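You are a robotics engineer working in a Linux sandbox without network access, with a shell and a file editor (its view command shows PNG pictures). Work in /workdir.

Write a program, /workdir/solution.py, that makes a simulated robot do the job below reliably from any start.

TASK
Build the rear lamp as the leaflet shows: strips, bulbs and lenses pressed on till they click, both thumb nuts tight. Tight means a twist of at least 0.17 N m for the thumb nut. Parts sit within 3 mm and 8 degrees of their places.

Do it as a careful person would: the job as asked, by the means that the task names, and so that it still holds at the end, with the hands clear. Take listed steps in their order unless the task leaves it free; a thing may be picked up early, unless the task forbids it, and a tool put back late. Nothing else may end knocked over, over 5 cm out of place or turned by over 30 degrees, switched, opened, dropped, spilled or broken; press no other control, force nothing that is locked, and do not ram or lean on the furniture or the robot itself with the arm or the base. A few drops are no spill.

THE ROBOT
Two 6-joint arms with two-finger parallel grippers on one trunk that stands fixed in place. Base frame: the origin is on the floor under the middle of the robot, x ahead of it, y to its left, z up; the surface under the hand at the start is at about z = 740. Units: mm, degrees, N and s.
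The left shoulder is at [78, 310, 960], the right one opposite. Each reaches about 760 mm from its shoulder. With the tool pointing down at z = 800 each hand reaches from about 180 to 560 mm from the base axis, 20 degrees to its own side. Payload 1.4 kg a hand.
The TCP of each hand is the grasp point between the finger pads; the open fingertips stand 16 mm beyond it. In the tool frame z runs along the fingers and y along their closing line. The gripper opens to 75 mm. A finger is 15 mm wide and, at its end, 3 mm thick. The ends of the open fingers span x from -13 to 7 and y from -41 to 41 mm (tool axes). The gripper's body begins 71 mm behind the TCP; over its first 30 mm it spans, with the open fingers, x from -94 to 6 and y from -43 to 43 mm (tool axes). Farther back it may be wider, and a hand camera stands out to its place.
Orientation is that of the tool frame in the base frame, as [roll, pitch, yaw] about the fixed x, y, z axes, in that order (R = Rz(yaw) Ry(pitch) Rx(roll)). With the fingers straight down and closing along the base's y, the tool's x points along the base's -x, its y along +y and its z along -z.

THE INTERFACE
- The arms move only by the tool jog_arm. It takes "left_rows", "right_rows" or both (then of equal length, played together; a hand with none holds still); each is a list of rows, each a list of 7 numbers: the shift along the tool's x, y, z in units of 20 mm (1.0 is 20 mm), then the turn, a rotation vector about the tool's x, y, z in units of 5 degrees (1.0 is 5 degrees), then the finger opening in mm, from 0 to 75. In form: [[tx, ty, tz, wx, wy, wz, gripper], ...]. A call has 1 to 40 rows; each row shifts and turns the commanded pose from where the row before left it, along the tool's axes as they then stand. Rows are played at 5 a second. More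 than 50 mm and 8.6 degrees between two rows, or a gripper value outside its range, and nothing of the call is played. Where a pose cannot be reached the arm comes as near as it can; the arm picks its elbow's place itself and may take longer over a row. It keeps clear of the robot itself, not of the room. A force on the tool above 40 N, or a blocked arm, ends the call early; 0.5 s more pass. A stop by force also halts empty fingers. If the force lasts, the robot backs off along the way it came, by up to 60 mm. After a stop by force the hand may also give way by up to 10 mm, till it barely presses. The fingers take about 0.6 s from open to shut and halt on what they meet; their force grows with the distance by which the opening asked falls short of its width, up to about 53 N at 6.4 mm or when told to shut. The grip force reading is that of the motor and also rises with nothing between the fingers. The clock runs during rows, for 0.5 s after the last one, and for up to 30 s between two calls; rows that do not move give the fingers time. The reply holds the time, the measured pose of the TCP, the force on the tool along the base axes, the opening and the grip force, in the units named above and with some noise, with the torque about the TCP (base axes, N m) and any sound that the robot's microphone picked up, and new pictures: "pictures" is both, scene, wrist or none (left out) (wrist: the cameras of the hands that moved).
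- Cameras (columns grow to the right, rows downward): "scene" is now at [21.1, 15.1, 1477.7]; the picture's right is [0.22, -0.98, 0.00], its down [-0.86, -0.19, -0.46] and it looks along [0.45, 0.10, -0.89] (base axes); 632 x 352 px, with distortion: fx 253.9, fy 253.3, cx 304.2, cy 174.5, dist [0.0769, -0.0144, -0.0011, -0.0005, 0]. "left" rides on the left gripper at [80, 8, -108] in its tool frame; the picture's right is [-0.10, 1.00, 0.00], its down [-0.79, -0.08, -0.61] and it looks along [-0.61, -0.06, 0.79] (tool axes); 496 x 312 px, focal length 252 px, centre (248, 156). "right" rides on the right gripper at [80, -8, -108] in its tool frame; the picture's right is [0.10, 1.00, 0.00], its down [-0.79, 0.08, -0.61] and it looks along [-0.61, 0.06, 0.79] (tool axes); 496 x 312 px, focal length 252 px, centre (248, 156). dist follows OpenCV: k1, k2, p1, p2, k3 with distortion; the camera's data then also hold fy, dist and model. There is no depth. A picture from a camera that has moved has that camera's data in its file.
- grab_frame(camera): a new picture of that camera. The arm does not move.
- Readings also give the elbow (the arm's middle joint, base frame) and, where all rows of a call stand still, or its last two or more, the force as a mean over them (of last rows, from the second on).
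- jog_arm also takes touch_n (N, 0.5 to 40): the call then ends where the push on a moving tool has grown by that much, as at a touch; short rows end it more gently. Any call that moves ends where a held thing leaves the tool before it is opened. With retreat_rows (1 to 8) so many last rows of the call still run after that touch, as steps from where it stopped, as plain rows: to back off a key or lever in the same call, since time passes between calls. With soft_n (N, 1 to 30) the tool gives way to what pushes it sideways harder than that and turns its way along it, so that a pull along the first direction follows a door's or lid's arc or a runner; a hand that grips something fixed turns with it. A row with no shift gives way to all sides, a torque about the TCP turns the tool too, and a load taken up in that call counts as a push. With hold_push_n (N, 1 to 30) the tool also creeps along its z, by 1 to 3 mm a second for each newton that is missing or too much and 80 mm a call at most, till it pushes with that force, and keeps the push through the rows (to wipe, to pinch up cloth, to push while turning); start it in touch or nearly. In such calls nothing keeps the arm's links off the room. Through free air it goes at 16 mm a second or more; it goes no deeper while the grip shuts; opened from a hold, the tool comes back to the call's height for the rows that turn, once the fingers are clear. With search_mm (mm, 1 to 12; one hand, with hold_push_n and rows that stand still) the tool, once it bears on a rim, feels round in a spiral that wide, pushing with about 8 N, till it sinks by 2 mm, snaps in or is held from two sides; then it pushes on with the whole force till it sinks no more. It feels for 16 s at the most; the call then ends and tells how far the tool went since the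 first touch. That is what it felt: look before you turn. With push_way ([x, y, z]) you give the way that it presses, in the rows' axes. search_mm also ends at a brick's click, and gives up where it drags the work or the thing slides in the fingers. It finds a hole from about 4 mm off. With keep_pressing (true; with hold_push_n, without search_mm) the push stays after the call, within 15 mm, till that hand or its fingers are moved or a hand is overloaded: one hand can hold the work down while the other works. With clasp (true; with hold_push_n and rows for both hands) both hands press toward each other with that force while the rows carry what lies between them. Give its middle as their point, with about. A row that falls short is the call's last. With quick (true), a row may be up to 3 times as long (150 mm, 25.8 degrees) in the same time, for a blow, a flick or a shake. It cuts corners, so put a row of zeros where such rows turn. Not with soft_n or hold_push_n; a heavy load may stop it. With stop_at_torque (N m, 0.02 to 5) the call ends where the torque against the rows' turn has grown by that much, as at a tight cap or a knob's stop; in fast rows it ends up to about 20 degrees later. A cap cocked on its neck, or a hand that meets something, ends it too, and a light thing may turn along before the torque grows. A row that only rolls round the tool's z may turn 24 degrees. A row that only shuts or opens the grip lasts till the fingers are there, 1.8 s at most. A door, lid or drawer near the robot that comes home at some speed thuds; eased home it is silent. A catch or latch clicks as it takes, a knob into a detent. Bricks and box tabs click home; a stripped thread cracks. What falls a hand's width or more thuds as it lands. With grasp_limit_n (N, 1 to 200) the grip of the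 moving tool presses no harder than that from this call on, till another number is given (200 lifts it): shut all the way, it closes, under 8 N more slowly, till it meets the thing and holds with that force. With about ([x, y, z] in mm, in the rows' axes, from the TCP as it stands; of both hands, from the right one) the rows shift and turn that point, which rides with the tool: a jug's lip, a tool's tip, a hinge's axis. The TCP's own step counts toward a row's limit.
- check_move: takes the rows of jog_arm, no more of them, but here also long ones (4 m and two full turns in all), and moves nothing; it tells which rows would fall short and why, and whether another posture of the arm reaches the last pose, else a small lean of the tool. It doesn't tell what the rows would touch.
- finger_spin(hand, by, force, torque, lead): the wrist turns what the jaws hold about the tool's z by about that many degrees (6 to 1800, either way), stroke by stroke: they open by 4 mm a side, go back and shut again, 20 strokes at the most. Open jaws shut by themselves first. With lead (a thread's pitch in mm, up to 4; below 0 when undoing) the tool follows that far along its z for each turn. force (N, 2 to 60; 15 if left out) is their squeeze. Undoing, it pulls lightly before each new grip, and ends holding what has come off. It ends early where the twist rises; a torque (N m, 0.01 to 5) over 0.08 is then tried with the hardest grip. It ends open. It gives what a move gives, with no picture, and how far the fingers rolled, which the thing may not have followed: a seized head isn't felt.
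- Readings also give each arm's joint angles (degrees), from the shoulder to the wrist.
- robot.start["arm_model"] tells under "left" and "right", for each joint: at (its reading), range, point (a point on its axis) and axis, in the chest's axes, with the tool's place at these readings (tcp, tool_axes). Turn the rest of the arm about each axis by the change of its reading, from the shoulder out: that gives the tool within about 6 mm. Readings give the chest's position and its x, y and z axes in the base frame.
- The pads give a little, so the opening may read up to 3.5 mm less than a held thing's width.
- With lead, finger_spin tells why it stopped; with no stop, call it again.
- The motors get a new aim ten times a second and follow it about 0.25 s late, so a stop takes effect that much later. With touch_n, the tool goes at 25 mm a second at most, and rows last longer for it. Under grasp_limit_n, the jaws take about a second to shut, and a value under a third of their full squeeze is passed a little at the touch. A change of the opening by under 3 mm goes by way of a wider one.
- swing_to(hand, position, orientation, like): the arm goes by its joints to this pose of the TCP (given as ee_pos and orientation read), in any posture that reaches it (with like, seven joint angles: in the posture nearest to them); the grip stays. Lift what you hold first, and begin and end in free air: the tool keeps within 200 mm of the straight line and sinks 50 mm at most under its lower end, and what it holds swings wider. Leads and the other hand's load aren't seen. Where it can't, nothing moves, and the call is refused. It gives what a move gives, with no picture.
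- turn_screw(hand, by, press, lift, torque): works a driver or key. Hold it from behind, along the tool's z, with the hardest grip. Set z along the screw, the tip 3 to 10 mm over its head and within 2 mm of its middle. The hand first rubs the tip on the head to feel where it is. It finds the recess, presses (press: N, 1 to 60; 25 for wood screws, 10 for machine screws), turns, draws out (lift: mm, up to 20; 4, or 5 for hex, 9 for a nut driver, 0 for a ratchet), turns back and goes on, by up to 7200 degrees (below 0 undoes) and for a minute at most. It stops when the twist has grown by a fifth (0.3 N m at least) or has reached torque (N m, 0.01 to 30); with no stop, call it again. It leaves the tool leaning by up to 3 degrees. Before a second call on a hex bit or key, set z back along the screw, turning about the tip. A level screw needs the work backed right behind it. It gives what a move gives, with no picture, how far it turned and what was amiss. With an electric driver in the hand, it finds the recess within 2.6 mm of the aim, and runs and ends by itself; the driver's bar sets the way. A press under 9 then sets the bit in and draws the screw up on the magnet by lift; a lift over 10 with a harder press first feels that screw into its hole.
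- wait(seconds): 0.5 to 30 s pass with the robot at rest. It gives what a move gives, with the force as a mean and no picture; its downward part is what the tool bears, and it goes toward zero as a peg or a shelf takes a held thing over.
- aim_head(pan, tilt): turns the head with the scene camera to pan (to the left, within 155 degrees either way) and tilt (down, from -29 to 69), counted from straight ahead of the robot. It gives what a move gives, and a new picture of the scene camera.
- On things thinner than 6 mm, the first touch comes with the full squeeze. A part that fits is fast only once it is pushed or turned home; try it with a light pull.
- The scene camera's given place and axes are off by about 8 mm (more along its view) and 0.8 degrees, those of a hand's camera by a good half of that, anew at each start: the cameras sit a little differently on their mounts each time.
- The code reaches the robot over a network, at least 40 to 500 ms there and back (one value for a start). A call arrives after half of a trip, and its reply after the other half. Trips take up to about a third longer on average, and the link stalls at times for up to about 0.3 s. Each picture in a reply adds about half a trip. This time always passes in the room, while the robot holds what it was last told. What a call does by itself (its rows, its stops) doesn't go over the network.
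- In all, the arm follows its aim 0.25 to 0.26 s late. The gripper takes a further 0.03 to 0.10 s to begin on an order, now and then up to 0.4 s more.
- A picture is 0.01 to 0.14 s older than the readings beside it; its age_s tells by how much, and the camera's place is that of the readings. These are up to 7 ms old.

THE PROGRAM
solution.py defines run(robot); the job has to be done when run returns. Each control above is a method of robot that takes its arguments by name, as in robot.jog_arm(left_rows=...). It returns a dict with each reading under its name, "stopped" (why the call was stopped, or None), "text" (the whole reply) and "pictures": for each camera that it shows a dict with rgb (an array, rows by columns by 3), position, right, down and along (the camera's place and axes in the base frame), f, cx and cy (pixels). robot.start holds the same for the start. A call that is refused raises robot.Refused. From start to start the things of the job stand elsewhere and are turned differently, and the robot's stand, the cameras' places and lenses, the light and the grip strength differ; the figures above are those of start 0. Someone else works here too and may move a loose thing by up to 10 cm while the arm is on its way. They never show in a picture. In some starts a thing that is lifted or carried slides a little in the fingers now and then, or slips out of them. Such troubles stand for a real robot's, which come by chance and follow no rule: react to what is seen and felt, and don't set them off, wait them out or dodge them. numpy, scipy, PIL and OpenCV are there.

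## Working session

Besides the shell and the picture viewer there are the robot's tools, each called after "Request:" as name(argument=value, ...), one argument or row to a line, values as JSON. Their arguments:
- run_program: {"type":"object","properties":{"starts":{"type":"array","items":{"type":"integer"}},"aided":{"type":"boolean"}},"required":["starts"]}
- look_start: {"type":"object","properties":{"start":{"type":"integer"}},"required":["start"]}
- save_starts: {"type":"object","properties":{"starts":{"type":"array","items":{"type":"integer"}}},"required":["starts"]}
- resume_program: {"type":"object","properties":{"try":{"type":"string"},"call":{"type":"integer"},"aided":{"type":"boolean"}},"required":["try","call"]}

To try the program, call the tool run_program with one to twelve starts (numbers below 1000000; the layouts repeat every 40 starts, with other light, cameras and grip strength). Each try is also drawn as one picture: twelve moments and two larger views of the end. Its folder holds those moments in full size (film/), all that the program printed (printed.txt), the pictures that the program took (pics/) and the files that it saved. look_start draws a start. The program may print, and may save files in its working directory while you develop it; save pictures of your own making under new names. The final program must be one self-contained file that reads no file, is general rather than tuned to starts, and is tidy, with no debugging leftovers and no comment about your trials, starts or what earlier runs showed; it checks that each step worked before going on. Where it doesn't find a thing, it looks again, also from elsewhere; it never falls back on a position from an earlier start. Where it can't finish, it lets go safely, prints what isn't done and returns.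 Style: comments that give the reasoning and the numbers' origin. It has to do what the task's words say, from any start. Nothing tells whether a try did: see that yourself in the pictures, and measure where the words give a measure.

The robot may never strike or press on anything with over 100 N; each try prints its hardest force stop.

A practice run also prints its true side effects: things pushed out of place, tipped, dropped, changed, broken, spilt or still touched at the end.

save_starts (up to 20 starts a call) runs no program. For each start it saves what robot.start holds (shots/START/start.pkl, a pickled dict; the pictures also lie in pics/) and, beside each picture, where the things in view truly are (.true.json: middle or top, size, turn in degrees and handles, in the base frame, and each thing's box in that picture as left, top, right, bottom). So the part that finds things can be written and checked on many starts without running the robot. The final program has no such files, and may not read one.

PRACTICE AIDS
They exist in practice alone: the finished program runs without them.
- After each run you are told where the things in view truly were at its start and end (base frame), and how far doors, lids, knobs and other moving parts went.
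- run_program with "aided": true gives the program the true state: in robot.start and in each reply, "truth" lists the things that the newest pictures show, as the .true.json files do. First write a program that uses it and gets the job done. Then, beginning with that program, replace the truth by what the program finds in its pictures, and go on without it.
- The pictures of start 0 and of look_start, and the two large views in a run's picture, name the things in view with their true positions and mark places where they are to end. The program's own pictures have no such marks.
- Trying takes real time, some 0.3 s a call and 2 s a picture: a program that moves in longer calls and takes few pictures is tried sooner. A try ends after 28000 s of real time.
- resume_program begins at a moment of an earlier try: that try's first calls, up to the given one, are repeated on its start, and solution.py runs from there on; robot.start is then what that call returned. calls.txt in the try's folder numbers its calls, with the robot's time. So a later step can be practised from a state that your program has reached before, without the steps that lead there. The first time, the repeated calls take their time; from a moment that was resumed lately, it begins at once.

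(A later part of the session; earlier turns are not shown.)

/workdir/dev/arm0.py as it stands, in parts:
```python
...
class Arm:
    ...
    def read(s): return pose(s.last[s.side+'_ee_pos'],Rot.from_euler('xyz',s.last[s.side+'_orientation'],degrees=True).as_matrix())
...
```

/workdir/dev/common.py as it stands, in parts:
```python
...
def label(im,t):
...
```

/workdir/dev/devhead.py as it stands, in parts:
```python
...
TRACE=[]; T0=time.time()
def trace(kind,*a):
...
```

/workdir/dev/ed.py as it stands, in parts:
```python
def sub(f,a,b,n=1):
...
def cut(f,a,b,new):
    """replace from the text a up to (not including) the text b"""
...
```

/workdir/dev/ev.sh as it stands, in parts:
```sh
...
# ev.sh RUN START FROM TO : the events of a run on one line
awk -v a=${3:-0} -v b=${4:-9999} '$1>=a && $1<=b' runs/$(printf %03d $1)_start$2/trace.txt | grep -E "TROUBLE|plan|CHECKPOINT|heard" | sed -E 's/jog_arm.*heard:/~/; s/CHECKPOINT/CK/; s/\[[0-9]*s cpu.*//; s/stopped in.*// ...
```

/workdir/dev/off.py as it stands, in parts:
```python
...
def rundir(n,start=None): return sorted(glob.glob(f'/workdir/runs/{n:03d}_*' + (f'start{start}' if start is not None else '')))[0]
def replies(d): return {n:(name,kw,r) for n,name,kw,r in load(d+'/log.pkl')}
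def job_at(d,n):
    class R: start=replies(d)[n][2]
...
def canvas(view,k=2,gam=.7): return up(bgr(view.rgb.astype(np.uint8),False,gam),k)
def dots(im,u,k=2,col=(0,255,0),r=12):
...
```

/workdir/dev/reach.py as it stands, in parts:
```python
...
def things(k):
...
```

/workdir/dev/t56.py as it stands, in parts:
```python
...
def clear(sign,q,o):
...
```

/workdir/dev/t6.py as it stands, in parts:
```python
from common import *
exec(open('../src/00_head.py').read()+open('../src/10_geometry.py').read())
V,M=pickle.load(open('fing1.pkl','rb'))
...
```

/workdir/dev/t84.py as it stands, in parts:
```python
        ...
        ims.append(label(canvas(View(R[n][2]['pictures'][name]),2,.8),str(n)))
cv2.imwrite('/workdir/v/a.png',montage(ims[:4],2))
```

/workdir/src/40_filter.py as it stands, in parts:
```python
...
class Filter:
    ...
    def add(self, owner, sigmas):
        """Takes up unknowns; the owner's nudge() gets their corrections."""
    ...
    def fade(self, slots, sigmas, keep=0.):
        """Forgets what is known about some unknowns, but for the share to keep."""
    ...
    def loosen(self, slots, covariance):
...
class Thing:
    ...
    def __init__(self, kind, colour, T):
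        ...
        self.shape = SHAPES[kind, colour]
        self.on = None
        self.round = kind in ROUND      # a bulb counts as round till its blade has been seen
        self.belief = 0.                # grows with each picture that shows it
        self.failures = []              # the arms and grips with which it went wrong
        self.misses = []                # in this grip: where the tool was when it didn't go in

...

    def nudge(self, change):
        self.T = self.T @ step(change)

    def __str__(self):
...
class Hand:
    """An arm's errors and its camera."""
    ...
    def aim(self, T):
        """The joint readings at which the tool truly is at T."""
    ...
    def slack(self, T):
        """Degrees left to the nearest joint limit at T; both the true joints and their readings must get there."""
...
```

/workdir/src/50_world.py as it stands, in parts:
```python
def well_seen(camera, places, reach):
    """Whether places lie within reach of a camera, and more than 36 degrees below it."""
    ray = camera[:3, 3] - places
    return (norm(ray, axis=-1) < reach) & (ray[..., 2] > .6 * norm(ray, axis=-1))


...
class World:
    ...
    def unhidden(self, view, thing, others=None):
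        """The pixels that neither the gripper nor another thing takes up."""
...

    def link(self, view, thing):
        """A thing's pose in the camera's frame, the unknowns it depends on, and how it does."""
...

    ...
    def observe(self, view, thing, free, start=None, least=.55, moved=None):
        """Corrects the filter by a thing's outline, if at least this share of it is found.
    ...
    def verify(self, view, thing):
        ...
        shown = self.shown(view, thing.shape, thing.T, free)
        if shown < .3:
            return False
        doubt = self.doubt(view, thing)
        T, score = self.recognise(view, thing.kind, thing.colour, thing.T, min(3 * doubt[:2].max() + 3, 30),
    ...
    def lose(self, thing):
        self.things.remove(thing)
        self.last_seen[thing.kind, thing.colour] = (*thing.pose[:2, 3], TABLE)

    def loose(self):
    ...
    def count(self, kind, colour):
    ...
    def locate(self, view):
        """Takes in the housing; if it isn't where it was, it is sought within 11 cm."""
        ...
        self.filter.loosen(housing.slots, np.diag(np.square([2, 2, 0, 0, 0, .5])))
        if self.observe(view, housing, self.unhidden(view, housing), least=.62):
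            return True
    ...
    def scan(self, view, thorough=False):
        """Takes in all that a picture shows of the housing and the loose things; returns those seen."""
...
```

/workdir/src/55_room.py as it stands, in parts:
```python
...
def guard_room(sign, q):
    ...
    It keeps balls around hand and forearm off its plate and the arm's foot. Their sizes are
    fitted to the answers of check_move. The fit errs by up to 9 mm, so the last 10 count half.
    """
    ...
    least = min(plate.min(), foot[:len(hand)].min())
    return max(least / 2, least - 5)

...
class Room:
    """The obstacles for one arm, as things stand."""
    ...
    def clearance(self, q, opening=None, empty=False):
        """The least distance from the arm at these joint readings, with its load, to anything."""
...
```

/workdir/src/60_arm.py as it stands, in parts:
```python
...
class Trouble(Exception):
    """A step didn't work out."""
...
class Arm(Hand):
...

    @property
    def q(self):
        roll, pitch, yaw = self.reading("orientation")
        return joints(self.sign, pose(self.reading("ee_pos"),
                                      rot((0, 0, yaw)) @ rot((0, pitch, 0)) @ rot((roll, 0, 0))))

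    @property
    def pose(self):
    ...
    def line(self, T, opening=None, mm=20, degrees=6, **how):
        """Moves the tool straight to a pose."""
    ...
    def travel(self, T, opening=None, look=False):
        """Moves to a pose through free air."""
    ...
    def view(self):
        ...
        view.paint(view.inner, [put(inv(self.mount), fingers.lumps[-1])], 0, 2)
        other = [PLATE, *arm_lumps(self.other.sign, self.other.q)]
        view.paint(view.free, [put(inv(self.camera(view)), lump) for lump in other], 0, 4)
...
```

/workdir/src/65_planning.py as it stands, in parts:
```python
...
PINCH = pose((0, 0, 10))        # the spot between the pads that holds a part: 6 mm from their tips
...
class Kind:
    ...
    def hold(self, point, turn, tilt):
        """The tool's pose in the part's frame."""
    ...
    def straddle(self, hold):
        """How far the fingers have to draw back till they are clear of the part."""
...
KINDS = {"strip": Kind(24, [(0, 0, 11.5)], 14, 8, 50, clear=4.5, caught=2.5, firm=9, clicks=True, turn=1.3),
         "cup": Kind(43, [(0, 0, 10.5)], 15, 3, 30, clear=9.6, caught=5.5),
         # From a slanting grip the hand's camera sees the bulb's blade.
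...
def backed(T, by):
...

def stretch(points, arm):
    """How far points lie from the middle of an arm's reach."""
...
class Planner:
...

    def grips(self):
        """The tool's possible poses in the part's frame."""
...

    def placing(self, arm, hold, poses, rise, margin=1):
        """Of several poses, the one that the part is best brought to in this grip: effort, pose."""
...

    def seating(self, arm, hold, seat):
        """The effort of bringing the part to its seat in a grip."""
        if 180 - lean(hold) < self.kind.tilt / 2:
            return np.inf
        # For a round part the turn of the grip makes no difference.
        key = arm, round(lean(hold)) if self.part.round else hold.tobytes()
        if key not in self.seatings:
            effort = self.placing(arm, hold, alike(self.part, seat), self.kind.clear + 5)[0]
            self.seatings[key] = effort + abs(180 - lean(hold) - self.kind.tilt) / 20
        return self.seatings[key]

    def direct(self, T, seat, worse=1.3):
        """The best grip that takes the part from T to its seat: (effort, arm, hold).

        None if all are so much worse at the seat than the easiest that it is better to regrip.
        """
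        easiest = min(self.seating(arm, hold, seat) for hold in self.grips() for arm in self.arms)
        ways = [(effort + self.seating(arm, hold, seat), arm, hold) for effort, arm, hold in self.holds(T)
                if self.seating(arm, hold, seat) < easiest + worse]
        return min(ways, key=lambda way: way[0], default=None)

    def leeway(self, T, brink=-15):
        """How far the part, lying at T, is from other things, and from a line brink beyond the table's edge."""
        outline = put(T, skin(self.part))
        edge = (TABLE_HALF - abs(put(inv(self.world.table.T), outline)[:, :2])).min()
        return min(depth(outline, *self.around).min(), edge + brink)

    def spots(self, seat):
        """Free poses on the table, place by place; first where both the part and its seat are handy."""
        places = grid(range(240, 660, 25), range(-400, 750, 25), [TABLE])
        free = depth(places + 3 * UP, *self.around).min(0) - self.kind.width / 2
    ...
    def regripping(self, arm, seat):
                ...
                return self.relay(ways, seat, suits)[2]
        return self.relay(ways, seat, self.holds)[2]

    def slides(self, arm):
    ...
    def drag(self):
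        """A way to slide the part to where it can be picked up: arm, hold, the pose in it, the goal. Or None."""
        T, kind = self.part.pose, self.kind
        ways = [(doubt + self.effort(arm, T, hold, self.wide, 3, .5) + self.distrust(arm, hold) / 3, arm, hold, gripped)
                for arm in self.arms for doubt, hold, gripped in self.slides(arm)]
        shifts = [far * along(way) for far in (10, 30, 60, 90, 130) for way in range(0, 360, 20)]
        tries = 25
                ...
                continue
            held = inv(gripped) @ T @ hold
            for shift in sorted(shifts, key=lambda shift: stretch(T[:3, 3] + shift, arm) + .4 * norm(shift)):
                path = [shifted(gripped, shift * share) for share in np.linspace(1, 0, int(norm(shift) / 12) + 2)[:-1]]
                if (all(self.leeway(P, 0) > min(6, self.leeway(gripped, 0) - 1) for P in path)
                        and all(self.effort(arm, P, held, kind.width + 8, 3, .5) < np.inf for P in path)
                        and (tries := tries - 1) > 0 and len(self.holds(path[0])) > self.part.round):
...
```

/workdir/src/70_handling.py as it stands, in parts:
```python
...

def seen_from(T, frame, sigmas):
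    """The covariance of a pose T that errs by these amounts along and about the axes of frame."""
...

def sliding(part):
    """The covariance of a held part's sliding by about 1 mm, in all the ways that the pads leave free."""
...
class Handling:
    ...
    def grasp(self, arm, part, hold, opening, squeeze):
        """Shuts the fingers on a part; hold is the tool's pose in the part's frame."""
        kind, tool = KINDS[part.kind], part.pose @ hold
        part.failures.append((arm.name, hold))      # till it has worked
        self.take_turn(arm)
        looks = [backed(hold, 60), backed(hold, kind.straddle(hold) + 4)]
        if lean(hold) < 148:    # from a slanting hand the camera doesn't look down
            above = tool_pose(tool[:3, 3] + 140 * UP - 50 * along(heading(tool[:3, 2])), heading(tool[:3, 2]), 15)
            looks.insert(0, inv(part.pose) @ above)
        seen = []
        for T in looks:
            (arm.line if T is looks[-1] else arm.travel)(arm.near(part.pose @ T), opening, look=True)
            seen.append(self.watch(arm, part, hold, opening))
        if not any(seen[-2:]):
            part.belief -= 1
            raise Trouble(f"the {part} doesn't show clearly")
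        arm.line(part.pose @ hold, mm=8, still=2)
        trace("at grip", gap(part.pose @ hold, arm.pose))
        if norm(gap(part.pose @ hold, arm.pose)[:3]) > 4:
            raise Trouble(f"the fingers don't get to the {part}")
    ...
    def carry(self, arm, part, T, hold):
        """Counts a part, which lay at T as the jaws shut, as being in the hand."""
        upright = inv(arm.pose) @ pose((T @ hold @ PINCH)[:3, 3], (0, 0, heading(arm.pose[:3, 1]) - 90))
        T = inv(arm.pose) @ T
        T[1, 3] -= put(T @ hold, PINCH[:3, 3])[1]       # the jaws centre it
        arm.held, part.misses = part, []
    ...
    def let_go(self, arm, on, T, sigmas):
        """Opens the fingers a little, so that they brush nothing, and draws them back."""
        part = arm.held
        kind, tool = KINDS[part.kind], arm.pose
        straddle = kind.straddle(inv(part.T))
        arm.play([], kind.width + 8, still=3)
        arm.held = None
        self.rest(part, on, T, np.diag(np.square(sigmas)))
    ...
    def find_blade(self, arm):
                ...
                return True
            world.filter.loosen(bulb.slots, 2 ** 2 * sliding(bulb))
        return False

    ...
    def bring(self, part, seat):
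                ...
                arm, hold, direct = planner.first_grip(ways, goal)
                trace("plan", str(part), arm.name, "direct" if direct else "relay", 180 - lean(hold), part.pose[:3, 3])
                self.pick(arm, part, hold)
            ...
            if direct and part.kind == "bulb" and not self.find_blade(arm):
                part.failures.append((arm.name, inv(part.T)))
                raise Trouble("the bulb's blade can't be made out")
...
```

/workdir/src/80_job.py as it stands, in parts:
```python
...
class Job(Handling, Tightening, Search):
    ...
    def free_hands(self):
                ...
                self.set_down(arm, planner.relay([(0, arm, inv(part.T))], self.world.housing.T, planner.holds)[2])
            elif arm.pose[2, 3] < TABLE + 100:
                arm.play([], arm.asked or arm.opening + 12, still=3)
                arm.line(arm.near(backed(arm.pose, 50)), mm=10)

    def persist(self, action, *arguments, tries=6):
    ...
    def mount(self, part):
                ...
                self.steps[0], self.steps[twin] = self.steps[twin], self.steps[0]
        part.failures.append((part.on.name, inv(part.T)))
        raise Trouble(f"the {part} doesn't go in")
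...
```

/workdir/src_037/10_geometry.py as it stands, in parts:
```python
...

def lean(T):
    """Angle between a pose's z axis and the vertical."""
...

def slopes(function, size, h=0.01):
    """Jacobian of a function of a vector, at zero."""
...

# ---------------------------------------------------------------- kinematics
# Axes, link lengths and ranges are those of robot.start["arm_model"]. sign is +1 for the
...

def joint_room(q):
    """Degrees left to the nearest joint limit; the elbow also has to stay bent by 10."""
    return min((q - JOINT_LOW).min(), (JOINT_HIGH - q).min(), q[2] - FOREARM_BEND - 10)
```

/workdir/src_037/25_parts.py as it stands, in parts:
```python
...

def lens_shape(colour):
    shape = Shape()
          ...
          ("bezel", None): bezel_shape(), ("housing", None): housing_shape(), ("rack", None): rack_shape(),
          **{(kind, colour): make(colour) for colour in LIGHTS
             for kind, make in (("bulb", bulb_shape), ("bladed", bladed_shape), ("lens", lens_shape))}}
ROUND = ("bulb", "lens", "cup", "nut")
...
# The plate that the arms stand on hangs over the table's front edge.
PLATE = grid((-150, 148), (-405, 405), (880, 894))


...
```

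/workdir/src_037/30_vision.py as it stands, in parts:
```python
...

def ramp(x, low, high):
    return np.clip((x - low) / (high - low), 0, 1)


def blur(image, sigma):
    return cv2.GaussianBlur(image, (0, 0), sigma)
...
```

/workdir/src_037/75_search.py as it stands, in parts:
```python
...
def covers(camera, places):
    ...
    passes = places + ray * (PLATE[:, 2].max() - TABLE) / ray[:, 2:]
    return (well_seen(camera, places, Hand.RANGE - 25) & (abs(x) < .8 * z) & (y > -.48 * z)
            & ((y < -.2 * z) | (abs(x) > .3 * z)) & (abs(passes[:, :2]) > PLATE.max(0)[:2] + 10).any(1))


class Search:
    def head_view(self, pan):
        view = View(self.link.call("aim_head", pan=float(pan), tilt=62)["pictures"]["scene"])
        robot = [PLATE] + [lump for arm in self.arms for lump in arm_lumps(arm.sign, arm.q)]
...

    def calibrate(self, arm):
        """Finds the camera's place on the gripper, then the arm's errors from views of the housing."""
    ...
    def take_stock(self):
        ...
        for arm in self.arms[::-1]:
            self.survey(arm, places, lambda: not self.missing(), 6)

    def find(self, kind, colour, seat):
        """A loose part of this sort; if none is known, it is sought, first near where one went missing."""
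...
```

```bash
cd /workdir; cp -r src src_043; cat > dev/p1.py <<'E'
from ed import *
# geometry
sub('30_vision.py','''def ramp(x, low, high):
    return np.clip((x - low) / (high - low), 0, 1)


''','')
sub('10_geometry.py','def lean(T):','''def ramp(x, low, high):
    return np.clip((x - low) / (high - low), 0, 1)


def lean(T):''')
sub('10_geometry.py','def slopes(','''def facing(T):
    """The yaw of a tool pose, as tool_pose takes it."""
    return heading(T[:3, 1]) - 90


def slant(T):
    """The tilt of a tool pose, as tool_pose takes it."""
    return np.degrees(np.arctan2(-T[2, 0], -T[2, 2]))


def slopes(''')
cut('10_geometry.py','def joint_room(q):',None,'''def joint_room(q):
    """Degrees left to the nearest joint limit.

    The elbow also has to stay bent by 10, and by 20 with the hand bent far down, as the arm swings otherwise.
    """
    return min((q - JOINT_LOW).min(), (JOINT_HIGH - q).min(), q[2] - FOREARM_BEND - 10 - 10 * ramp(q[3], 35, 55))
''')
# shapes
sub('25_parts.py','def lens_shape(','''ON_SIDE = pose((-25, 0, 8.7), np.array([[0., 0, 1], [0, -1, 0], [1, 0, 0]]))    # a fallen bulb, seen from under its glass


def fallen_shape(colour):
    """Only the colours of a bulb on its side: its glass, and the grey collar at one end of that."""
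    shape = Shape()
    tints = bulb_shape(colour).probes[0][1]
    around = np.vstack([grid((-8, 0, 7), (-15, 15), [7]), grid([17], (-6, 0, 6), [7])])
    shape.probes = [(grid((-4, 0, 4), (-5, 0, 5), [10]), {name: .7 * weight for name, weight in tints.items()}),
                    (around, {name: -.7 * weight for name, weight in tints.items()}),
                    (np.vstack([grid([-13], (-5, 0, 5), [10]), grid((-17, -21), [0], [8.7])]), {"grey": .3}),
                    (grid((-14, -22), (-15, 15), [7]), {"grey": -.3})]
    return shape


def lens_shape(''')
sub('25_parts.py','''          **{(kind, colour): make(colour) for colour in LIGHTS
             for kind, make in (("bulb", bulb_shape), ("bladed", bladed_shape), ("lens", lens_shape))}}''','''          **{(kind, colour): make(colour) for colour in LIGHTS for kind, make in
             (("bulb", bulb_shape), ("bladed", bladed_shape), ("fallen", fallen_shape), ("lens", lens_shape))}}''')
sub('25_parts.py','PLATE = grid((-150, 148), (-405, 405), (880, 894))','''PLATE = grid((-150, 148), (-405, 405), (880, 894))
PLATE_HIDES = grid((-150, 158), (-415, 415), (876, 896))    # with a margin for the camera's errors''')
sub('60_arm.py','other = [PLATE, *arm_lumps','other = [PLATE_HIDES, *arm_lumps')
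sub('40_filter.py','''    def nudge(self, change):
        self.T = self.T @ step(change)
''','''    @property
    def fallen(self):
        return not self.on and lean(self.T) > 45

    def nudge(self, change):
        self.T = self.T @ step(change)
''')
sub('40_filter.py','''        self.failures = []              # the arms and grips with which it went wrong''','''        self.failures = []              # the arms and grips with which it went wrong, and where it was then''')
# world
sub('50_world.py','''        if shown < .3:
            return False
        doubt''','''        # From very near, its colours and outline are too unlike the shape's to judge by.
        if shown < .3 or thing.fallen or norm(view.eye.camera(view)[:3, 3] - thing.T[:3, 3]) < 115:
            return False
        doubt''')
sub('50_world.py','self.unhidden(view, housing), least=.62)','self.unhidden(view, housing), least=.75)')
sub('55_room.py','''    fitted to the answers of check_move. The fit errs by up to 9 mm, so the last 10 count half.''','''    fitted to the answers of check_move. The fit errs by up to 9 mm, so the last 10 count half;
    in a move the robot keeps about 3 mm more.''')
sub('55_room.py','return max(least / 2, least - 5)','return max(least / 2, least - 5) - 3')
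# planner
f='65_planning.py'
cut(f,'    def grips(self):','    def placing(','''    def grips(self, fallen=False):
        """The tool's possible poses in the part's frame. A fallen bulb's x axis points up."""
        kind = self.kind
        if fallen:
            return [kind.hold((2.5, 0, 25), turn, way * tilt) for turn, way in ((180, 1), (0, -1)) for tilt in range(40, 61, 4)]
        turns = {"strip": (0, 180), "bezel": np.r_[-45:46:15, 135:226:15]}.get(
            self.part.kind, range(0, 360, 15))
        return [kind.hold(point, turn, tilt) for tilt in (0, 10, 20, 30, 40, 47)
                for point in kind.points for turn in turns]

    def distrust(self, arm, hold, T):
        """A grip on the part at T counts as worse the more it slants, and the more it is like one that has failed.

        After three failures in one place it is given up.
        """
        failures = [(norm(gap(hold, failed)[3:]) < 25, apart(T, place) < 10)
                    for other, failed, place in self.part.failures if other is arm]
        if failures.count((True, True)) > 2:
            return np.inf
        return abs(slant(hold) - self.kind.tilt) / 20 + sum(1 + 3 * like for like, _ in failures)

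    def holds(self, T):
        """Ways to take the part where it lies at T: (effort, arm, hold), the best first."""
        ways = [(self.effort(arm, T, hold, self.kind.open, 5) + self.distrust(arm, hold, T)
                 + 2 * blind(arm, T @ hold, T), arm, hold) for hold in self.grips(lean(T) > 45) for arm in self.arms]
        return sorted((way for way in ways if way[0] < np.inf), key=lambda way: way[0])

''')
cut(f,'    def seating(','    def leeway(','''    def seating(self, arm, hold, seat):
        """The effort of bringing the part to its seat in a grip."""
        part, kind = self.part, self.kind
        if slant(hold) < kind.tilt / 2 - 1:
            return np.inf
        # For a round part the turn of the grip makes no difference.
        key = arm, round(slant(hold)) if part.round else hold.tobytes()
        if key not in self.seatings:
            poses = alike(part, seat)
            if part.round and kind.turn:    # the bulb's blade may turn out to point any way
                efforts = np.array([self.placing(arm, hold, poses[i::12], kind.clear + 5)[0] for i in range(12)])
                effort = np.minimum(efforts, 12).mean() if np.median(efforts) < np.inf else np.inf
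            else:
                effort = self.placing(arm, hold, poses, kind.clear + 5)[0]
            self.seatings[key] = effort + abs(slant(hold) - kind.tilt) / 20
        return self.seatings[key]

    def direct(self, T, seat, worse=1.3):
        """The best grip that takes the part from T to its seat: (effort, arm, hold).

        None if all are so much worse at the seat than the easiest that it is better to regrip.
        A bulb stands on its narrow blade and may fall, so it is set down less readily.
        """
        worse += 3.5 * (self.part.kind == "bulb")
        easiest = min(self.seating(arm, hold, seat) for hold in self.grips() for arm in self.arms)
        ways = [(effort + self.seating(arm, hold, seat), arm, hold) for effort, arm, hold in self.holds(T)
                if self.seating(arm, hold, seat) < easiest + worse]
        return min(ways, key=lambda way: way[0], default=None)

''')
sub(f,'''        return self.relay(ways, seat, self.holds)[2]
''','''        return self.parking(arm)

    def parking(self, arm):
        """Where an arm can set the part down, if possible so that it can be taken up again."""
        ways, housing = [(0, arm, inv(self.part.T))], self.world.housing.T
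        for suits in (self.holds, lambda T: True):
            with suppress(Trouble):
                return self.relay(ways, housing, suits)[2]
        if lean(self.part.origin) > 45 or self.leeway(self.part.origin, 20) < -2:
            raise Trouble(f"no place found to set the {self.part} down")
        return self.part.origin
''')
sub(f,'def stretch(','''def behind_plate(camera, places):
    """Whether the arms' plate hides places on the table from a camera."""
    ray, (x, y, top) = camera[:3, 3] - places, PLATE_HIDES.max(0)
    passes = places + ray * np.minimum((top - TABLE) / ray[..., 2:], 1)
    return (abs(passes[..., :2]) < (x, y)).all(-1) & (camera[2, 3] > PLATE_HIDES[:, 2].min())


def blind(arm, tool, T):
    """Whether a hand's camera can't see a part at T while the hand closes in on it."""
    return behind_plate(backed(tool, 30) @ arm.mount, T[:3, 3])


def stretch(''')
sub(f,'''        ways = [(doubt + self.effort(arm, T, hold, self.wide, 3, .5) + self.distrust(arm, hold) / 3, arm, hold, gripped)
                for arm in self.arms for doubt, hold, gripped in self.slides(arm)]''','''        ways = [(doubt + self.effort(arm, T, hold, self.wide, 3, .5) + self.distrust(arm, hold, T) / 3 + blind(arm, T @ hold, T),
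                 arm, hold, gripped) for arm in self.arms for doubt, hold, gripped in self.slides(arm)]''')
sub(f,'''            held = inv(gripped) @ T @ hold
''','''            held = inv(gripped) @ T @ hold
            berth = min(self.berth(T @ hold, self.wide) - 1, 10)
''')
sub(f,'''                        and all(self.effort(arm, P, held''','''                        and all(self.berth(P @ held, kind.width + 8) > berth for P in path)
                        and all(self.effort(arm, P, held''')
sub(f,'''        T, kind = self.part.pose, self.kind
        ways = [(doubt''','''        T, kind = self.part.pose, self.kind
        if self.part.fallen:
            return None
        ways = [(doubt''')
# handling
f='70_handling.py'
cut(f,'        kind, tool = KINDS[part.kind], part.pose @ hold\n        part.failures','        arm.line(part.pose @ hold, mm=8, still=2)','''        kind, tool = KINDS[part.kind], part.pose @ hold
        part.failures.append((arm, hold, part.pose))        # till it has worked
        self.take_turn(arm)
        seen, hidden = False, blind(arm, tool, part.pose)
        if hidden or slant(tool) > 32:      # from a slanting hand the camera doesn't look down
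            for T in self.vantages(arm, part.pose[:3, 3], facing(tool))[:1]:
                arm.travel(T, opening, look=True)
                seen = self.watch(arm, part, hold, opening) and hidden
        for move, by in ((arm.travel, 60), (arm.line, kind.straddle(hold) + 4)):
            move(arm.near(backed(part.pose @ hold, by)), opening, look=True)
            seen |= self.watch(arm, part, hold, opening)
        if not seen:
            part.belief -= 1
            if part.belief <= 0:
                self.world.lose(part)
            raise Trouble(f"the {part} doesn't show clearly")
''')
sub(f,'''        upright = inv(arm.pose) @ pose((T @ hold @ PINCH)[:3, 3], (0, 0, heading(arm.pose[:3, 1]) - 90))
        T = inv(arm.pose) @ T
''','''        upright = inv(arm.pose) @ pose((T @ hold @ PINCH)[:3, 3], (0, 0, facing(arm.pose)))
        part.origin, T = T, inv(arm.pose) @ T
''')
sub(f,'(0, 0, heading(arm.pose[:3, 1]) - 90))','(0, 0, facing(arm.pose)))')
sub(f,'''            world.filter.loosen(bulb.slots, 2 ** 2 * sliding(bulb))
''','''            world.filter.loosen(bulb.slots, sliding(bulb))
''')
sub(f,'part.failures.append((arm.name, inv(part.T)))','part.failures.append((arm, inv(part.T), part.pose))')
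sub(f,'180 - lean(hold), part.pose','slant(hold), part.pose')
sub('40_filter.py','        self.on = None\n','        self.on = None\n        self.origin = T                 # where it was last picked up\n')
f='80_job.py'
sub(f,'part.failures.append((part.on.name, inv(part.T)))','part.failures.append((part.on, inv(part.T), part.pose))')
sub(f,'''                part = arm.held
                arm.line(arm.near(raised(arm.pose, 25)), mm=8)
                planner = Planner(self.world, self.arms, part)
                self.set_down(arm, planner.relay([(0, arm, inv(part.T))], self.world.housing.T, planner.holds)[2])
''','''                if arm.pose[2, 3] < TABLE + 100:
                    arm.line(arm.near(raised(arm.pose, 25)), mm=8)
                self.set_down(arm, Planner(self.world, self.arms, arm.held).parking(arm))
''')
# search
f='75_search.py'
cut(f,'    ray = camera[:3, 3] - places\n    passes','\n\nclass Search','''    return (well_seen(camera, places, Hand.RANGE - 25) & (abs(x) < .8 * z) & (y > -.48 * z)
            & ((y < -.2 * z) | (abs(x) > .3 * z)) & ~behind_plate(camera, places))
''')
sub(f,'    def calibrate(','''    def vantages(self, arm, spot, yaw, heights=(140, 105, 190)):
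        """Tool poses from which an arm's camera looks down on a spot, one for each way it can face, nearest to yaw first."""
        room, poses = Room(self.world, arm, alone=True), {}
        for turn, tilt, height in product(sorted(range(-180, 180, 20), key=abs), (15, 0, 25), heights):
            T = tool_pose(spot + height * UP - (height * (tilt + 8) / 70) * along(yaw + turn), yaw + turn, tilt)
            if (turn not in poses and covers(T @ arm.mount, spot) and arm.slack(T) > 3
                    and room.clearance(arm.aim(T), 75, empty=True) > 12):
                poses[turn] = T
        return list(poses.values())

    def calibrate(''')
cut(f,'    def find(self, kind',None,'''    def views_of(self, spot, height):
        """Up to three pictures of a spot from different sides."""
        ways = [(arm, self.vantages(arm, spot, 0, (height, height + 50))) for arm in self.arms]
        arm, poses = max(ways, key=lambda way: len(way[1]))
        poses.sort(key=lambda T: arm.aim(T)[5])
        for i in sorted({len(poses) * share // 8 for share in (1, 4, 7) if poses}):
            view = self.glance(arm, poses[i])
            if view:
                self.world.scan(view)
                yield view

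    def find_fallen(self, colour, spot):
        """Looks near a spot for a bulb that lies on its side.

        In one picture it may look just like a standing bulb a little farther off, so it has to fit several.
        """
        world = self.world
        for height, radius, spacing in ((160, 120, 4), (85, 12, 1.2)):
            views = list(self.views_of(spot, height))
            score, T = world.search_fallen(views, colour, spot, radius, spacing)
            trace("fallen", colour, len(views), score, T[:3, 3], heading(T[:3, 0]))
            if score < (.3 if height > 100 else .45):
                return
            spot = T[:3, 3]
        world.things = [thing for thing in world.things
                        if thing.on or (thing.kind, thing.colour) != ("bulb", colour) or apart(thing.T, T) > 30]
        bulb = world.add("bulb", colour, T @ ON_SIDE)
        bulb.belief = 2
        self.rest(bulb, None, bulb.T, seen_from(bulb.T, T, [2, 2, .3, .2, .3, 5]))

    def find(self, kind, colour, seat):
        """A loose part of this sort. First all that have gone missing are sought, lest an arm knocks them."""
        world, places = self.world, self.places()
        for sort, spot in list(world.last_seen.items()):
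            if sort[0] == "bulb":
                self.find_fallen(sort[1], spot)
            for arm in sorted(self.arms, key=lambda arm: norm(spot - shoulder(arm.sign))):
                self.survey(arm, places[norm(places - spot, axis=1) < 140],
                            lambda: sort[0] == "rack" or world.count(*sort) >= EVIDENT[sort][0], 4)
            del world.last_seen[sort]

        def known():
            return [thing for thing in world.loose() if (thing.kind, thing.colour) == (kind, colour)]

        for arm in self.arms:
            self.survey(arm, places, known, 3)
        if not known():
            raise Trouble(f"no {colour or 'more'} {kind} is to be seen")
        return min(known(), key=lambda thing: (thing.belief < 2, apart(thing.T, world.housing.T @ seat)))
''')
sub(f,'''            self.survey(arm, places, lambda: not self.missing(), 6)
''','''            self.survey(arm, places, lambda: not self.missing(), 6)
        self.world.last_seen.clear()
''')
f='50_world.py'
sub(f,'self.last_seen[thing.kind, thing.colour] = (*thing.pose[:2, 3], TABLE)','self.last_seen[thing.kind, thing.colour] = np.array([*thing.pose[:2, 3], TABLE])')
sub(f,'    def link(self, view','''    def search_fallen(self, views, colour, spot, radius, spacing):
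        """Where near a spot several pictures show a bulb on its side, rather than upright: score, pose."""
        steps = np.arange(-radius, radius + 1, spacing)
        places, yaws = spot + grid(steps, steps, [0]), np.arange(0, 360, 5 * spacing)
        others = [thing for thing in self.things if thing.on or (thing.kind, thing.colour) != ("bulb", colour)]
        fallen, upright = np.zeros((len(yaws), len(places))), np.zeros(len(places))
        for view in views:
            camera, free = view.eye.camera(view), self.unhidden(view, None, others)
            upright += view.match(SHAPES["bulb", colour], camera, places, None, free) / len(views)
            fallen += [view.match(SHAPES["fallen", colour], camera, places, np.full(len(places), yaw), free) / len(views)
                       for yaw in yaws]
        fallen *= (upright.max() < fallen) | (norm(places - places[upright.argmax()], axis=1) > 25)
        turn, place = np.nonzero(fallen >= fallen.max() - .015)     # the middle of the peak
        near = norm(places[place] - places[fallen.max(0).argmax()], axis=1) < 8
        return fallen.max(), pose(places[place[near]].mean(0), (0, 0, heading(sum(map(along, yaws[turn[near]])))))

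    def link(self, view''')
E
cd dev; python p1.py; cd ..; grep -n "180 - lean\|failures" src/*; python dev/build.py exp/base.py; for s in 43:213 43:223 43:233 37:156; do W=700 dev/ev.sh ${s/:/ } | rev | cut -c1-450 | rev; done
```

```text
src/40_filter.py:58:        self.failures = []              # the arms and grips with which it went wrong, and where it was then
src/65_planning.py:130:        After three failures in one place it is given up.
src/65_planning.py:132:        failures = [(norm(gap(hold, failed)[3:]) < 25, apart(T, place) < 10)
src/65_planning.py:133:                    for other, failed, place in self.part.failures if other is arm]
src/65_planning.py:134:        if failures.count((True, True)) > 2:
src/65_planning.py:136:        return abs(slant(hold) - self.kind.tilt) / 20 + sum(1 + 3 * like for like, _ in failures)
src/70_handling.py:64:        part.failures.append((arm, hold, part.pose))        # till it has worked
src/70_handling.py:87:        part.failures.pop()
src/70_handling.py:319:            trace("plan", str(part), way[0].name, "drag", 180 - lean(way[1]), part.pose[:3, 3], way[3][:3, 3])
src/70_handling.py:351:                part.failures.append((arm, inv(part.T), part.pose))
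src/72_nuts.py:35:        trace("stroke", arm.name, len(holds), 180 - lean(holds[0]))
src/80_job.py:64:        part.failures.append((part.on, inv(part.T), part.pose))
built 2587
bash: rev: command not found
bash: rev: command not found
bash: rev: command not found
bash: rev: command not found
bash: rev: command not found
bash: rev: command not found
bash: rev: command not found
bash: rev: command not found
```

```bash
cd /workdir; for s in 43:213 43:223 43:233 37:156; do echo $s; d=runs/0${s/:/_start}; grep -E "TROUBLE|forget.*bulb|discover.*bulb|CHECKPOINT" $d/trace.txt | tail -14 | sed -E 's/\[[0-9]*s cpu.*//; s/ +/ /g' | cut -c1-75 | tr '\n' ';'; echo; done
```

```text
43:213
 247 forget white bulb [384.69 177.34] 0.91 0.52; 247 TROUBLE the white bulb isn't where it was; 258 discover white bulb [392.99 197.06 739.99] []; 260 forget white bulb [393.06 197.05] 0.56 0.14; 260 TROUBLE the white bulb isn't where it was; 270 discover white bulb [383.02 193.82 739.98] []; 275 TROUBLE the fingers missed the white bulb; 279 TROUBLE the white bulb isn't where it was; 283 forget white bulb [384.01 176.83] 1.0 -0.08; 283 TROUBLE the white bulb isn't where it was; 288 discover white bulb [381.31 220.38 740.01] []; 290 forget white bulb [381.33 220.38] 0.71 1.43; 290 discover white bulb [384.59 210.68 740. ] []; 290 TROUBLE the white bulb isn't where it was;
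43:223
 256 forget white bulb [496.47 -50.08] 1.0 0.75; 256 TROUBLE the white bulb isn't where it was; 260 discover white bulb [496.15 -52.25 740.02] []; 262 forget white bulb [496.15 -52.26] 1.0 0.0; 262 TROUBLE the white bulb isn't where it was; 267 discover white bulb [496.74 -49.65 740. ] []; 269 forget white bulb [496.74 -49.63] 1.0 0.76; 269 TROUBLE the white bulb isn't where it was; 273 discover white bulb [497.57 -47.9 739.97] []; 275 forget white bulb [497.54 -47.92] 1.0 0.83; 275 discover white bulb [486.21 -48.55 739.89] []; 275 TROUBLE the white bulb isn't where it was; 279 forget white bulb [486.21 -48.56] 0.91 0.0; 279 TROUBLE the white bulb isn't where it was;
43:233
 230 discover orange bulb [298.25 -34.67 739.99] []; 231 forget orange bulb [298.25 -34.67] 1.0 0.36; 231 TROUBLE the orange bulb isn't where it was; 237 discover white bulb [280.91 -53.44 740. ] []; 238 forget white bulb [280.88 -53.38] 1.0 0.27; 253 discover orange bulb [294.79 -40.33 739.98] []; 254 forget orange bulb [294.79 -40.33] 1.0 0.49; 254 TROUBLE the orange bulb isn't where it was; 283 discover orange bulb [294.07 -40.76 739.99] []; 285 forget orange bulb [294.07 -40.76] 1.0 0.23; 285 TROUBLE the orange bulb isn't where it was; 316 discover orange bulb [293.92 -40.26 739.99] []; 317 forget orange bulb [293.92 -40.26] 1.0 0.53; 317 TROUBLE the orange bulb isn't where it was;
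37:156
 260 CHECKPOINT red bulb over ; 271 CHECKPOINT red bulb on ; 280 CHECKPOINT white bulb over ; 291 CHECKPOINT white bulb on ; 320 discover red bulb [247.2 33.77 739.98] []; 322 TROUBLE the red bulb doesn't show clearly; 326 forget red bulb [247.21 33.77] 1.0 0.57; 326 TROUBLE the red bulb isn't where it was; 334 discover white bulb [269.26 15.75 740. ] []; 336 forget white bulb [269.29 15.77] 1.0 0.22; 394 TROUBLE no red bulb is to be seen; 448 TROUBLE no red bulb is to be seen; 504 TROUBLE no red bulb is to be seen; 559 TROUBLE no red bulb is to be seen;
```

```bash
cd /workdir/dev; cat > t85.py <<'E'
from off import *
import off,re
ims=[]
for run,st,col,spot,a,b in ((43,213,'white',(385,195),243,291),(43,223,'white',(492,-50),250,280),(43,233,'orange',(290,-35),250,318),(37,156,'red',(250,30),318,400)):
    d=rundir(run,st); R=replies(d); ck=max(c for c in [int(f.split('_')[-1][:-4]) for f in glob.glob(d+'/ck_*')] if c<=a)
    job=job_at(d,ck); w=job.world; spot=np.array([*spot,740.]); views=[]
    for t in list(w.things):
        if t.on in job.arms or (t.kind=='bulb' and not t.on and norm(t.T[:3,3]-spot)<60): w.things.remove(t)
    for arm in job.arms: arm.held=None
    for n in range(a,b):
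        for arm in job.arms:
            if n in R and arm.name in R[n][2].get('pictures',{}):
                job.link.reply=R[n][2]; C=arm.pose@arm.mount
                if covers(C,spot) and norm(C[:3,3]-spot)<330:
                    v=arm.view(); w.locate(v); views.append((norm(C[:3,3]-spot),n,heading(spot-C[:3,3]),v))
    views.sort(key=lambda v:v[0]); pick=[]
    for v in views:
        if all(abs(wrap(v[2]-p[2]))>25 for p in pick): pick.append(v)
    pick=pick[:3]; print(st,[(int(p[0]),p[1],int(p[2])) for p in pick])
    V=[p[3] for p in pick]; t0=time.process_time()
    s,T=w.search_fallen(V,col,spot+(30,20,0),120,4); print(round(s,2),T[:2,3],heading(T[:3,0]),time.process_time()-t0)
    s,T=w.search_fallen(V,col,T[:3,3],12,1.2); print(round(s,2),T[:2,3],heading(T[:3,0]),time.process_time()-t0)
    for v in V:
        M=inv(v.eye.camera(v))@T@ON_SIDE; sh=SHAPES['bulb',col]; pr=seen_from(T@ON_SIDE,T,[2,2,.5,.2,.3,5])+np.eye(6)*.3
        x,_,share,cnt=v.fit(sh,M,pr,v.free,(4,3,2,2),start=v.sweep(sh,M,pr,v.free)[0]); print('   ',x,round(share,2),cnt)
        k=4; im=cv2.resize(canvas(v,1,.8),None,fx=k,fy=k,interpolation=cv2.INTER_CUBIC); dots(im,v.outline(sh,M,v.free)[1],k,(0,255,0),14); dots(im,v.pixels(put(M,[(0,0,0),(0,0,9)])),k,(255,0,0),30)
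        c=v.pixels(put(M,(0,0,17))).round().astype(int); im=np.pad(im,((160,160),(160,160),(0,0))); ims.append(label(im[k*c[1]+40:k*c[1]+280,k*c[0]+40:k*c[0]+280].copy(),str(st)))
cv2.imwrite('/workdir/v/a.png',montage(ims,6))
E
OMP_NUM_THREADS=1 python t85.py
```

```text
213 [(180, 273, -16), (215, 245, 63), (221, 247, 33)]
0.78 [395. 191.] -100.0 0.5738173789999998
0.81 [393.8  191.24] -98.39947307794053 0.849640629
    [-0.22  1.38  0.27  0.06  0.05  0.01] 0.44 34
    [ 0.48  4.48 -5.63  8.6   0.2   0.  ] 0.5 34
    [-0.58  0.3   5.65  4.15 -0.1   0.  ] 0.71 34
223 [(167, 275, 34), (206, 262, -32)]
0.95 [510. -34.] -120.00000000000001 0.36544007999999994
0.96 [510.  -33.4] -129.00000000000003 0.5749773899999999
    [-0.24  3.25  3.08  2.9  -0.05  0.  ] 0.83 30
    [-0.03 -3.88  1.49 -4.61  0.02 -0.01] 0.59 34
233 [(177, 285, -64), (253, 269, -6), (267, 280, 74)]
0.84 [288.   -48.33] 46.63627258837699 0.5719988889999996
0.87 [288.67 -48.47] 41.9704144383565 0.8750674589999994
    [ 0.41  0.16 -1.63 -1.1   0.11 -0.  ] 1.0 34
    [-0.19  0.35  0.1   1.22  0.22  0.01] 0.76 34
    [ 0.13 -0.5   0.59 -0.28  0.02 -0.  ] 0.62 34
156 [(205, 326, 78), (214, 321, -75), (252, 320, -4)]
0.78 [256.  34.] 170.0 0.5914128000000005
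0.81 [254.65  33.4 ] 167.2498718204062 0.89209885
    [ 0.17  4.07  3.47  8.79 -0.55  0.01] 0.94 34
    [ 0.48  1.62  1.49 13.24  0.02 -0.01] 0.91 34
    [-0.11  1.71  2.46  9.64  0.08 -0.01] 0.91 34
```

View /workdir/v/a.png

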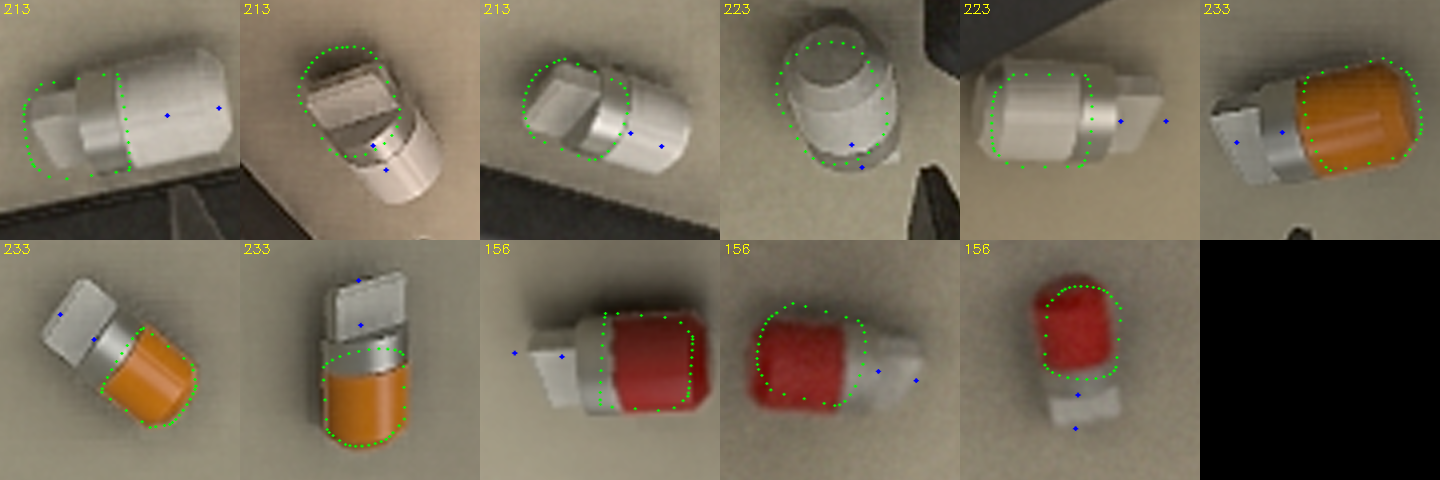

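```bash
cd /workdir/dev; cat > p2.py <<'E'
from ed import *
cut('25_parts.py','def fallen_shape(','    around = np','''def fallen_shape(colour):
    """A bulb on its side, with its grey collar. The probes are given in the frame that ON_SIDE starts from."""
    shape = bulb_shape(colour)
    shape.turned([(0, 9.6), (8.8, 9.6), (8.8, 16), (8.8, 17)], ANY, count=24, sides=[1])
    tints = shape.probes[0][1]
''')
sub('25_parts.py','grid([17], (-6, 0, 6), [7])','grid([15], (-6, 0, 6), [7])')
sub('50_world.py','''    def link(self, view''','''    def add_fallen(self, views, colour, T):
        """Takes up a bulb on its side near pose T. The outline tells which end is the glass."""
        shape, fits = SHAPES["fallen", colour], []
        for P in (T, T @ pose((-16.5, 0, 0), (0, 0, 180))):
            prior = seen_from(P @ ON_SIDE, P, [3, 3, .5, .3, .5, 8])
            steps, shares = [], []
            for view in views:
                M = inv(view.eye.camera(view)) @ P @ ON_SIDE
                x, _, share, _ = view.fit(shape, M, prior, view.free, (5, 4, 3, 2),
                                          start=view.sweep(shape, M, prior, view.free)[0])
                steps.append(x)
                shares.append(share)
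            trace("ends", np.array(shares), np.array(steps).round(1).tolist())
            P = P @ ON_SIDE @ step(np.median(steps, 0)) @ inv(ON_SIDE)
            fits.append((np.mean(shares), pose((*P[:2, 3], TABLE), (0, 0, heading(P[:3, 0])))))
        T = max(fits[:1 + (colour == "white")], key=lambda fit: fit[0])[1]
        self.things = [thing for thing in self.things
                       if thing.on or (thing.kind, thing.colour) != ("bulb", colour) or apart(thing.T, T) > 35]
        bulb = self.add("bulb", colour, T @ ON_SIDE)
        bulb.shape, bulb.belief = shape, 2
        self.filter.fade(bulb.slots, np.zeros(6))
        self.filter.loosen(bulb.slots, seen_from(bulb.T, T, [2, 2, .3, .2, .3, 5]))
        for view in views:
            self.observe(view, bulb, view.free)

    def link(self, view''')
cut('75_search.py','        world.things = [thing for thing in world.things\n','    def find(self','''        world.add_fallen(views, colour, T)

''')
s=open('/workdir/src/70_handling.py').read(); i=s.index('def seen_from'); j=s.index('def sliding')
fn=s[i:j]; open('/workdir/src/70_handling.py','w').write(s[:i]+s[j:])
open('/workdir/src/10_geometry.py','w').write((lambda g:g.replace('# ---------------------------------------------------------------- kinematics',fn+'# ---------------------------------------------------------------- kinematics'))(open('/workdir/src/10_geometry.py').read())) if 0 else None
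sub('10_geometry.py','# ---------------------------------------------------------------- kinematics',fn+'# ---------------------------------------------------------------- kinematics')
E
python p2.py; cd ..; python dev/build.py exp/base.py; cd dev
python - <<'E'
s=open('t85.py').read()
s=s.replace("    for v in V:\n","    TRACE.clear(); w.add_fallen(V,col,T); print(*TRACE,sep='\\n'); T=w.things[-1].T@inv(ON_SIDE)\n    for v in V:\n").replace("sh=SHAPES['bulb',col]","sh=SHAPES['fallen',col]").replace("; print('   ',x,round(share,2),cnt)","")
open('t85.py','w').write(s)
E
OMP_NUM_THREADS=1 python t85.py
```

```text
built 2609
213 [(180, 273, -16), (215, 245, 63), (221, 247, 33)]
0.78 [395. 191.] -100.0 0.5675013289999999
0.81 [393.8  191.24] -98.39947307794053 0.8834807890000003
ends [0.45 0.59 0.62] [[0.1, 5.0, -9.9, 8.2, -0.0, 0.0], [-0.0, 2.5, 3.9, 3.2, -0.0, 0.0], [-0.1, 1.6, 6.3, 6.6, -0.0, -0.0]]
ends [0.84 0.55 0.52] [[0.0, 0.9, 1.3, 6.7, 0.0, -0.0], [-0.4, -0.4, -7.3, 1.9, 0.0, -0.0], [-0.1, 1.0, 1.1, 8.1, -0.1, -0.0]]
   obs l white bulb n49 sh0.53 d2.1 [ 0.4  5.5 -0.4  2.5 -0.   0. ]
   obs r white bulb n50 sh0.54 d1.7 [ 0.2 -0.1  3.5  2.5  0.   0. ]
   obs l white bulb n50 sh0.58 d0.6 [-0.1  0.5  0.1  2.4 -0.   0. ]
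223 [(167, 275, 34), (206, 262, -32)]
0.95 [510. -34.] -120.00000000000001 0.37485579000000024
0.95 [509.9 -33.3] -129.00000000000003 0.5757993100000003
ends [0.85 0.76] [[-0.2, 0.5, 3.9, -4.6, 0.2, 0.0], [-0.0, 1.0, 3.8, -4.7, 0.0, 0.0]]
ends [0.67 0.44] [[-0.4, -3.4, -9.5, -4.7, 0.1, -0.0], [-0.2, -4.0, -11.2, -3.8, 0.1, -0.0]]
   obs r white bulb n46 sh0.80 d0.4 [ 0.1 -0.4  0.4 -0.7  0.1 -0. ]
   obs l white bulb n50 sh0.76 d0.8 [-0.1  0.4 -0.4  0.1  0.  -0. ]
233 [(177, 285, -64), (253, 269, -6), (267, 280, 74)]
0.84 [288.   -48.33] 46.63627258837699 0.46106215000000006
0.87 [288.67 -48.47] 41.9704144383565 0.6836142199999999
ends [0.94 0.7  0.58] [[0.1, 0.3, -1.8, -1.9, 0.1, -0.0], [-0.1, -1.2, -0.1, -1.6, 0.1, 0.0], [0.0, -0.9, 0.8, -1.0, -0.0, -0.0]]
ends [0.51 0.3  0.32] [[-0.1, -1.1, -13.7, 1.3, 0.0, -0.0], [0.0, -1.0, -7.9, -4.3, 0.1, 0.0], [0.1, 0.6, -8.0, 1.2, 0.1, 0.0]]
   obs l orange bulb n49 sh0.94 d0.7 [ 0.3  0.9 -1.6 -0.3 -0.  -0.1]
   obs l orange bulb n50 sh0.64 d2.3 [ 0.5 -1.3  1.1  0.2  0.3 -0.2]
   obs l orange bulb n50 sh0.60 d1.8 [-0.1  0.2  0.5  0.1  0.  -0. ]
156 [(205, 326, 78), (214, 321, -75), (252, 320, -4)]
0.77 [256.  34.] 170.0 0.43994486000000066
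0.81 [254.65  33.4 ] 167.2498718204062 0.6488915200000003
ends [0.96 0.8  0.8 ] [[0.0, 4.6, 3.7, 9.9, -0.3, 0.0], [0.1, 1.3, 1.3, 13.4, -0.0, -0.0], [-0.1, 2.2, 2.6, 10.8, 0.1, -0.0]]
ends [0.27 0.39 0.32] [[0.0, -2.0, -11.7, -3.5, 0.1, -0.0], [0.0, 6.7, -8.2, 8.4, -0.1, 0.0], [-0.1, 5.4, -10.6, 10.2, 0.0, 0.0]]
   obs r red bulb n50 sh0.90 d1.1 [ 0.3  2.7  0.9  0.9 -0.1 -0.1]
   obs l red bulb n49 sh0.80 d2.4 [ 1.3 -2.2 -1.6  0.9 -0.2  0.2]
   obs l red bulb n50 sh0.84 d2.1 [ 0.1  0.5  0.7 -0.5  0.1  0. ]
```

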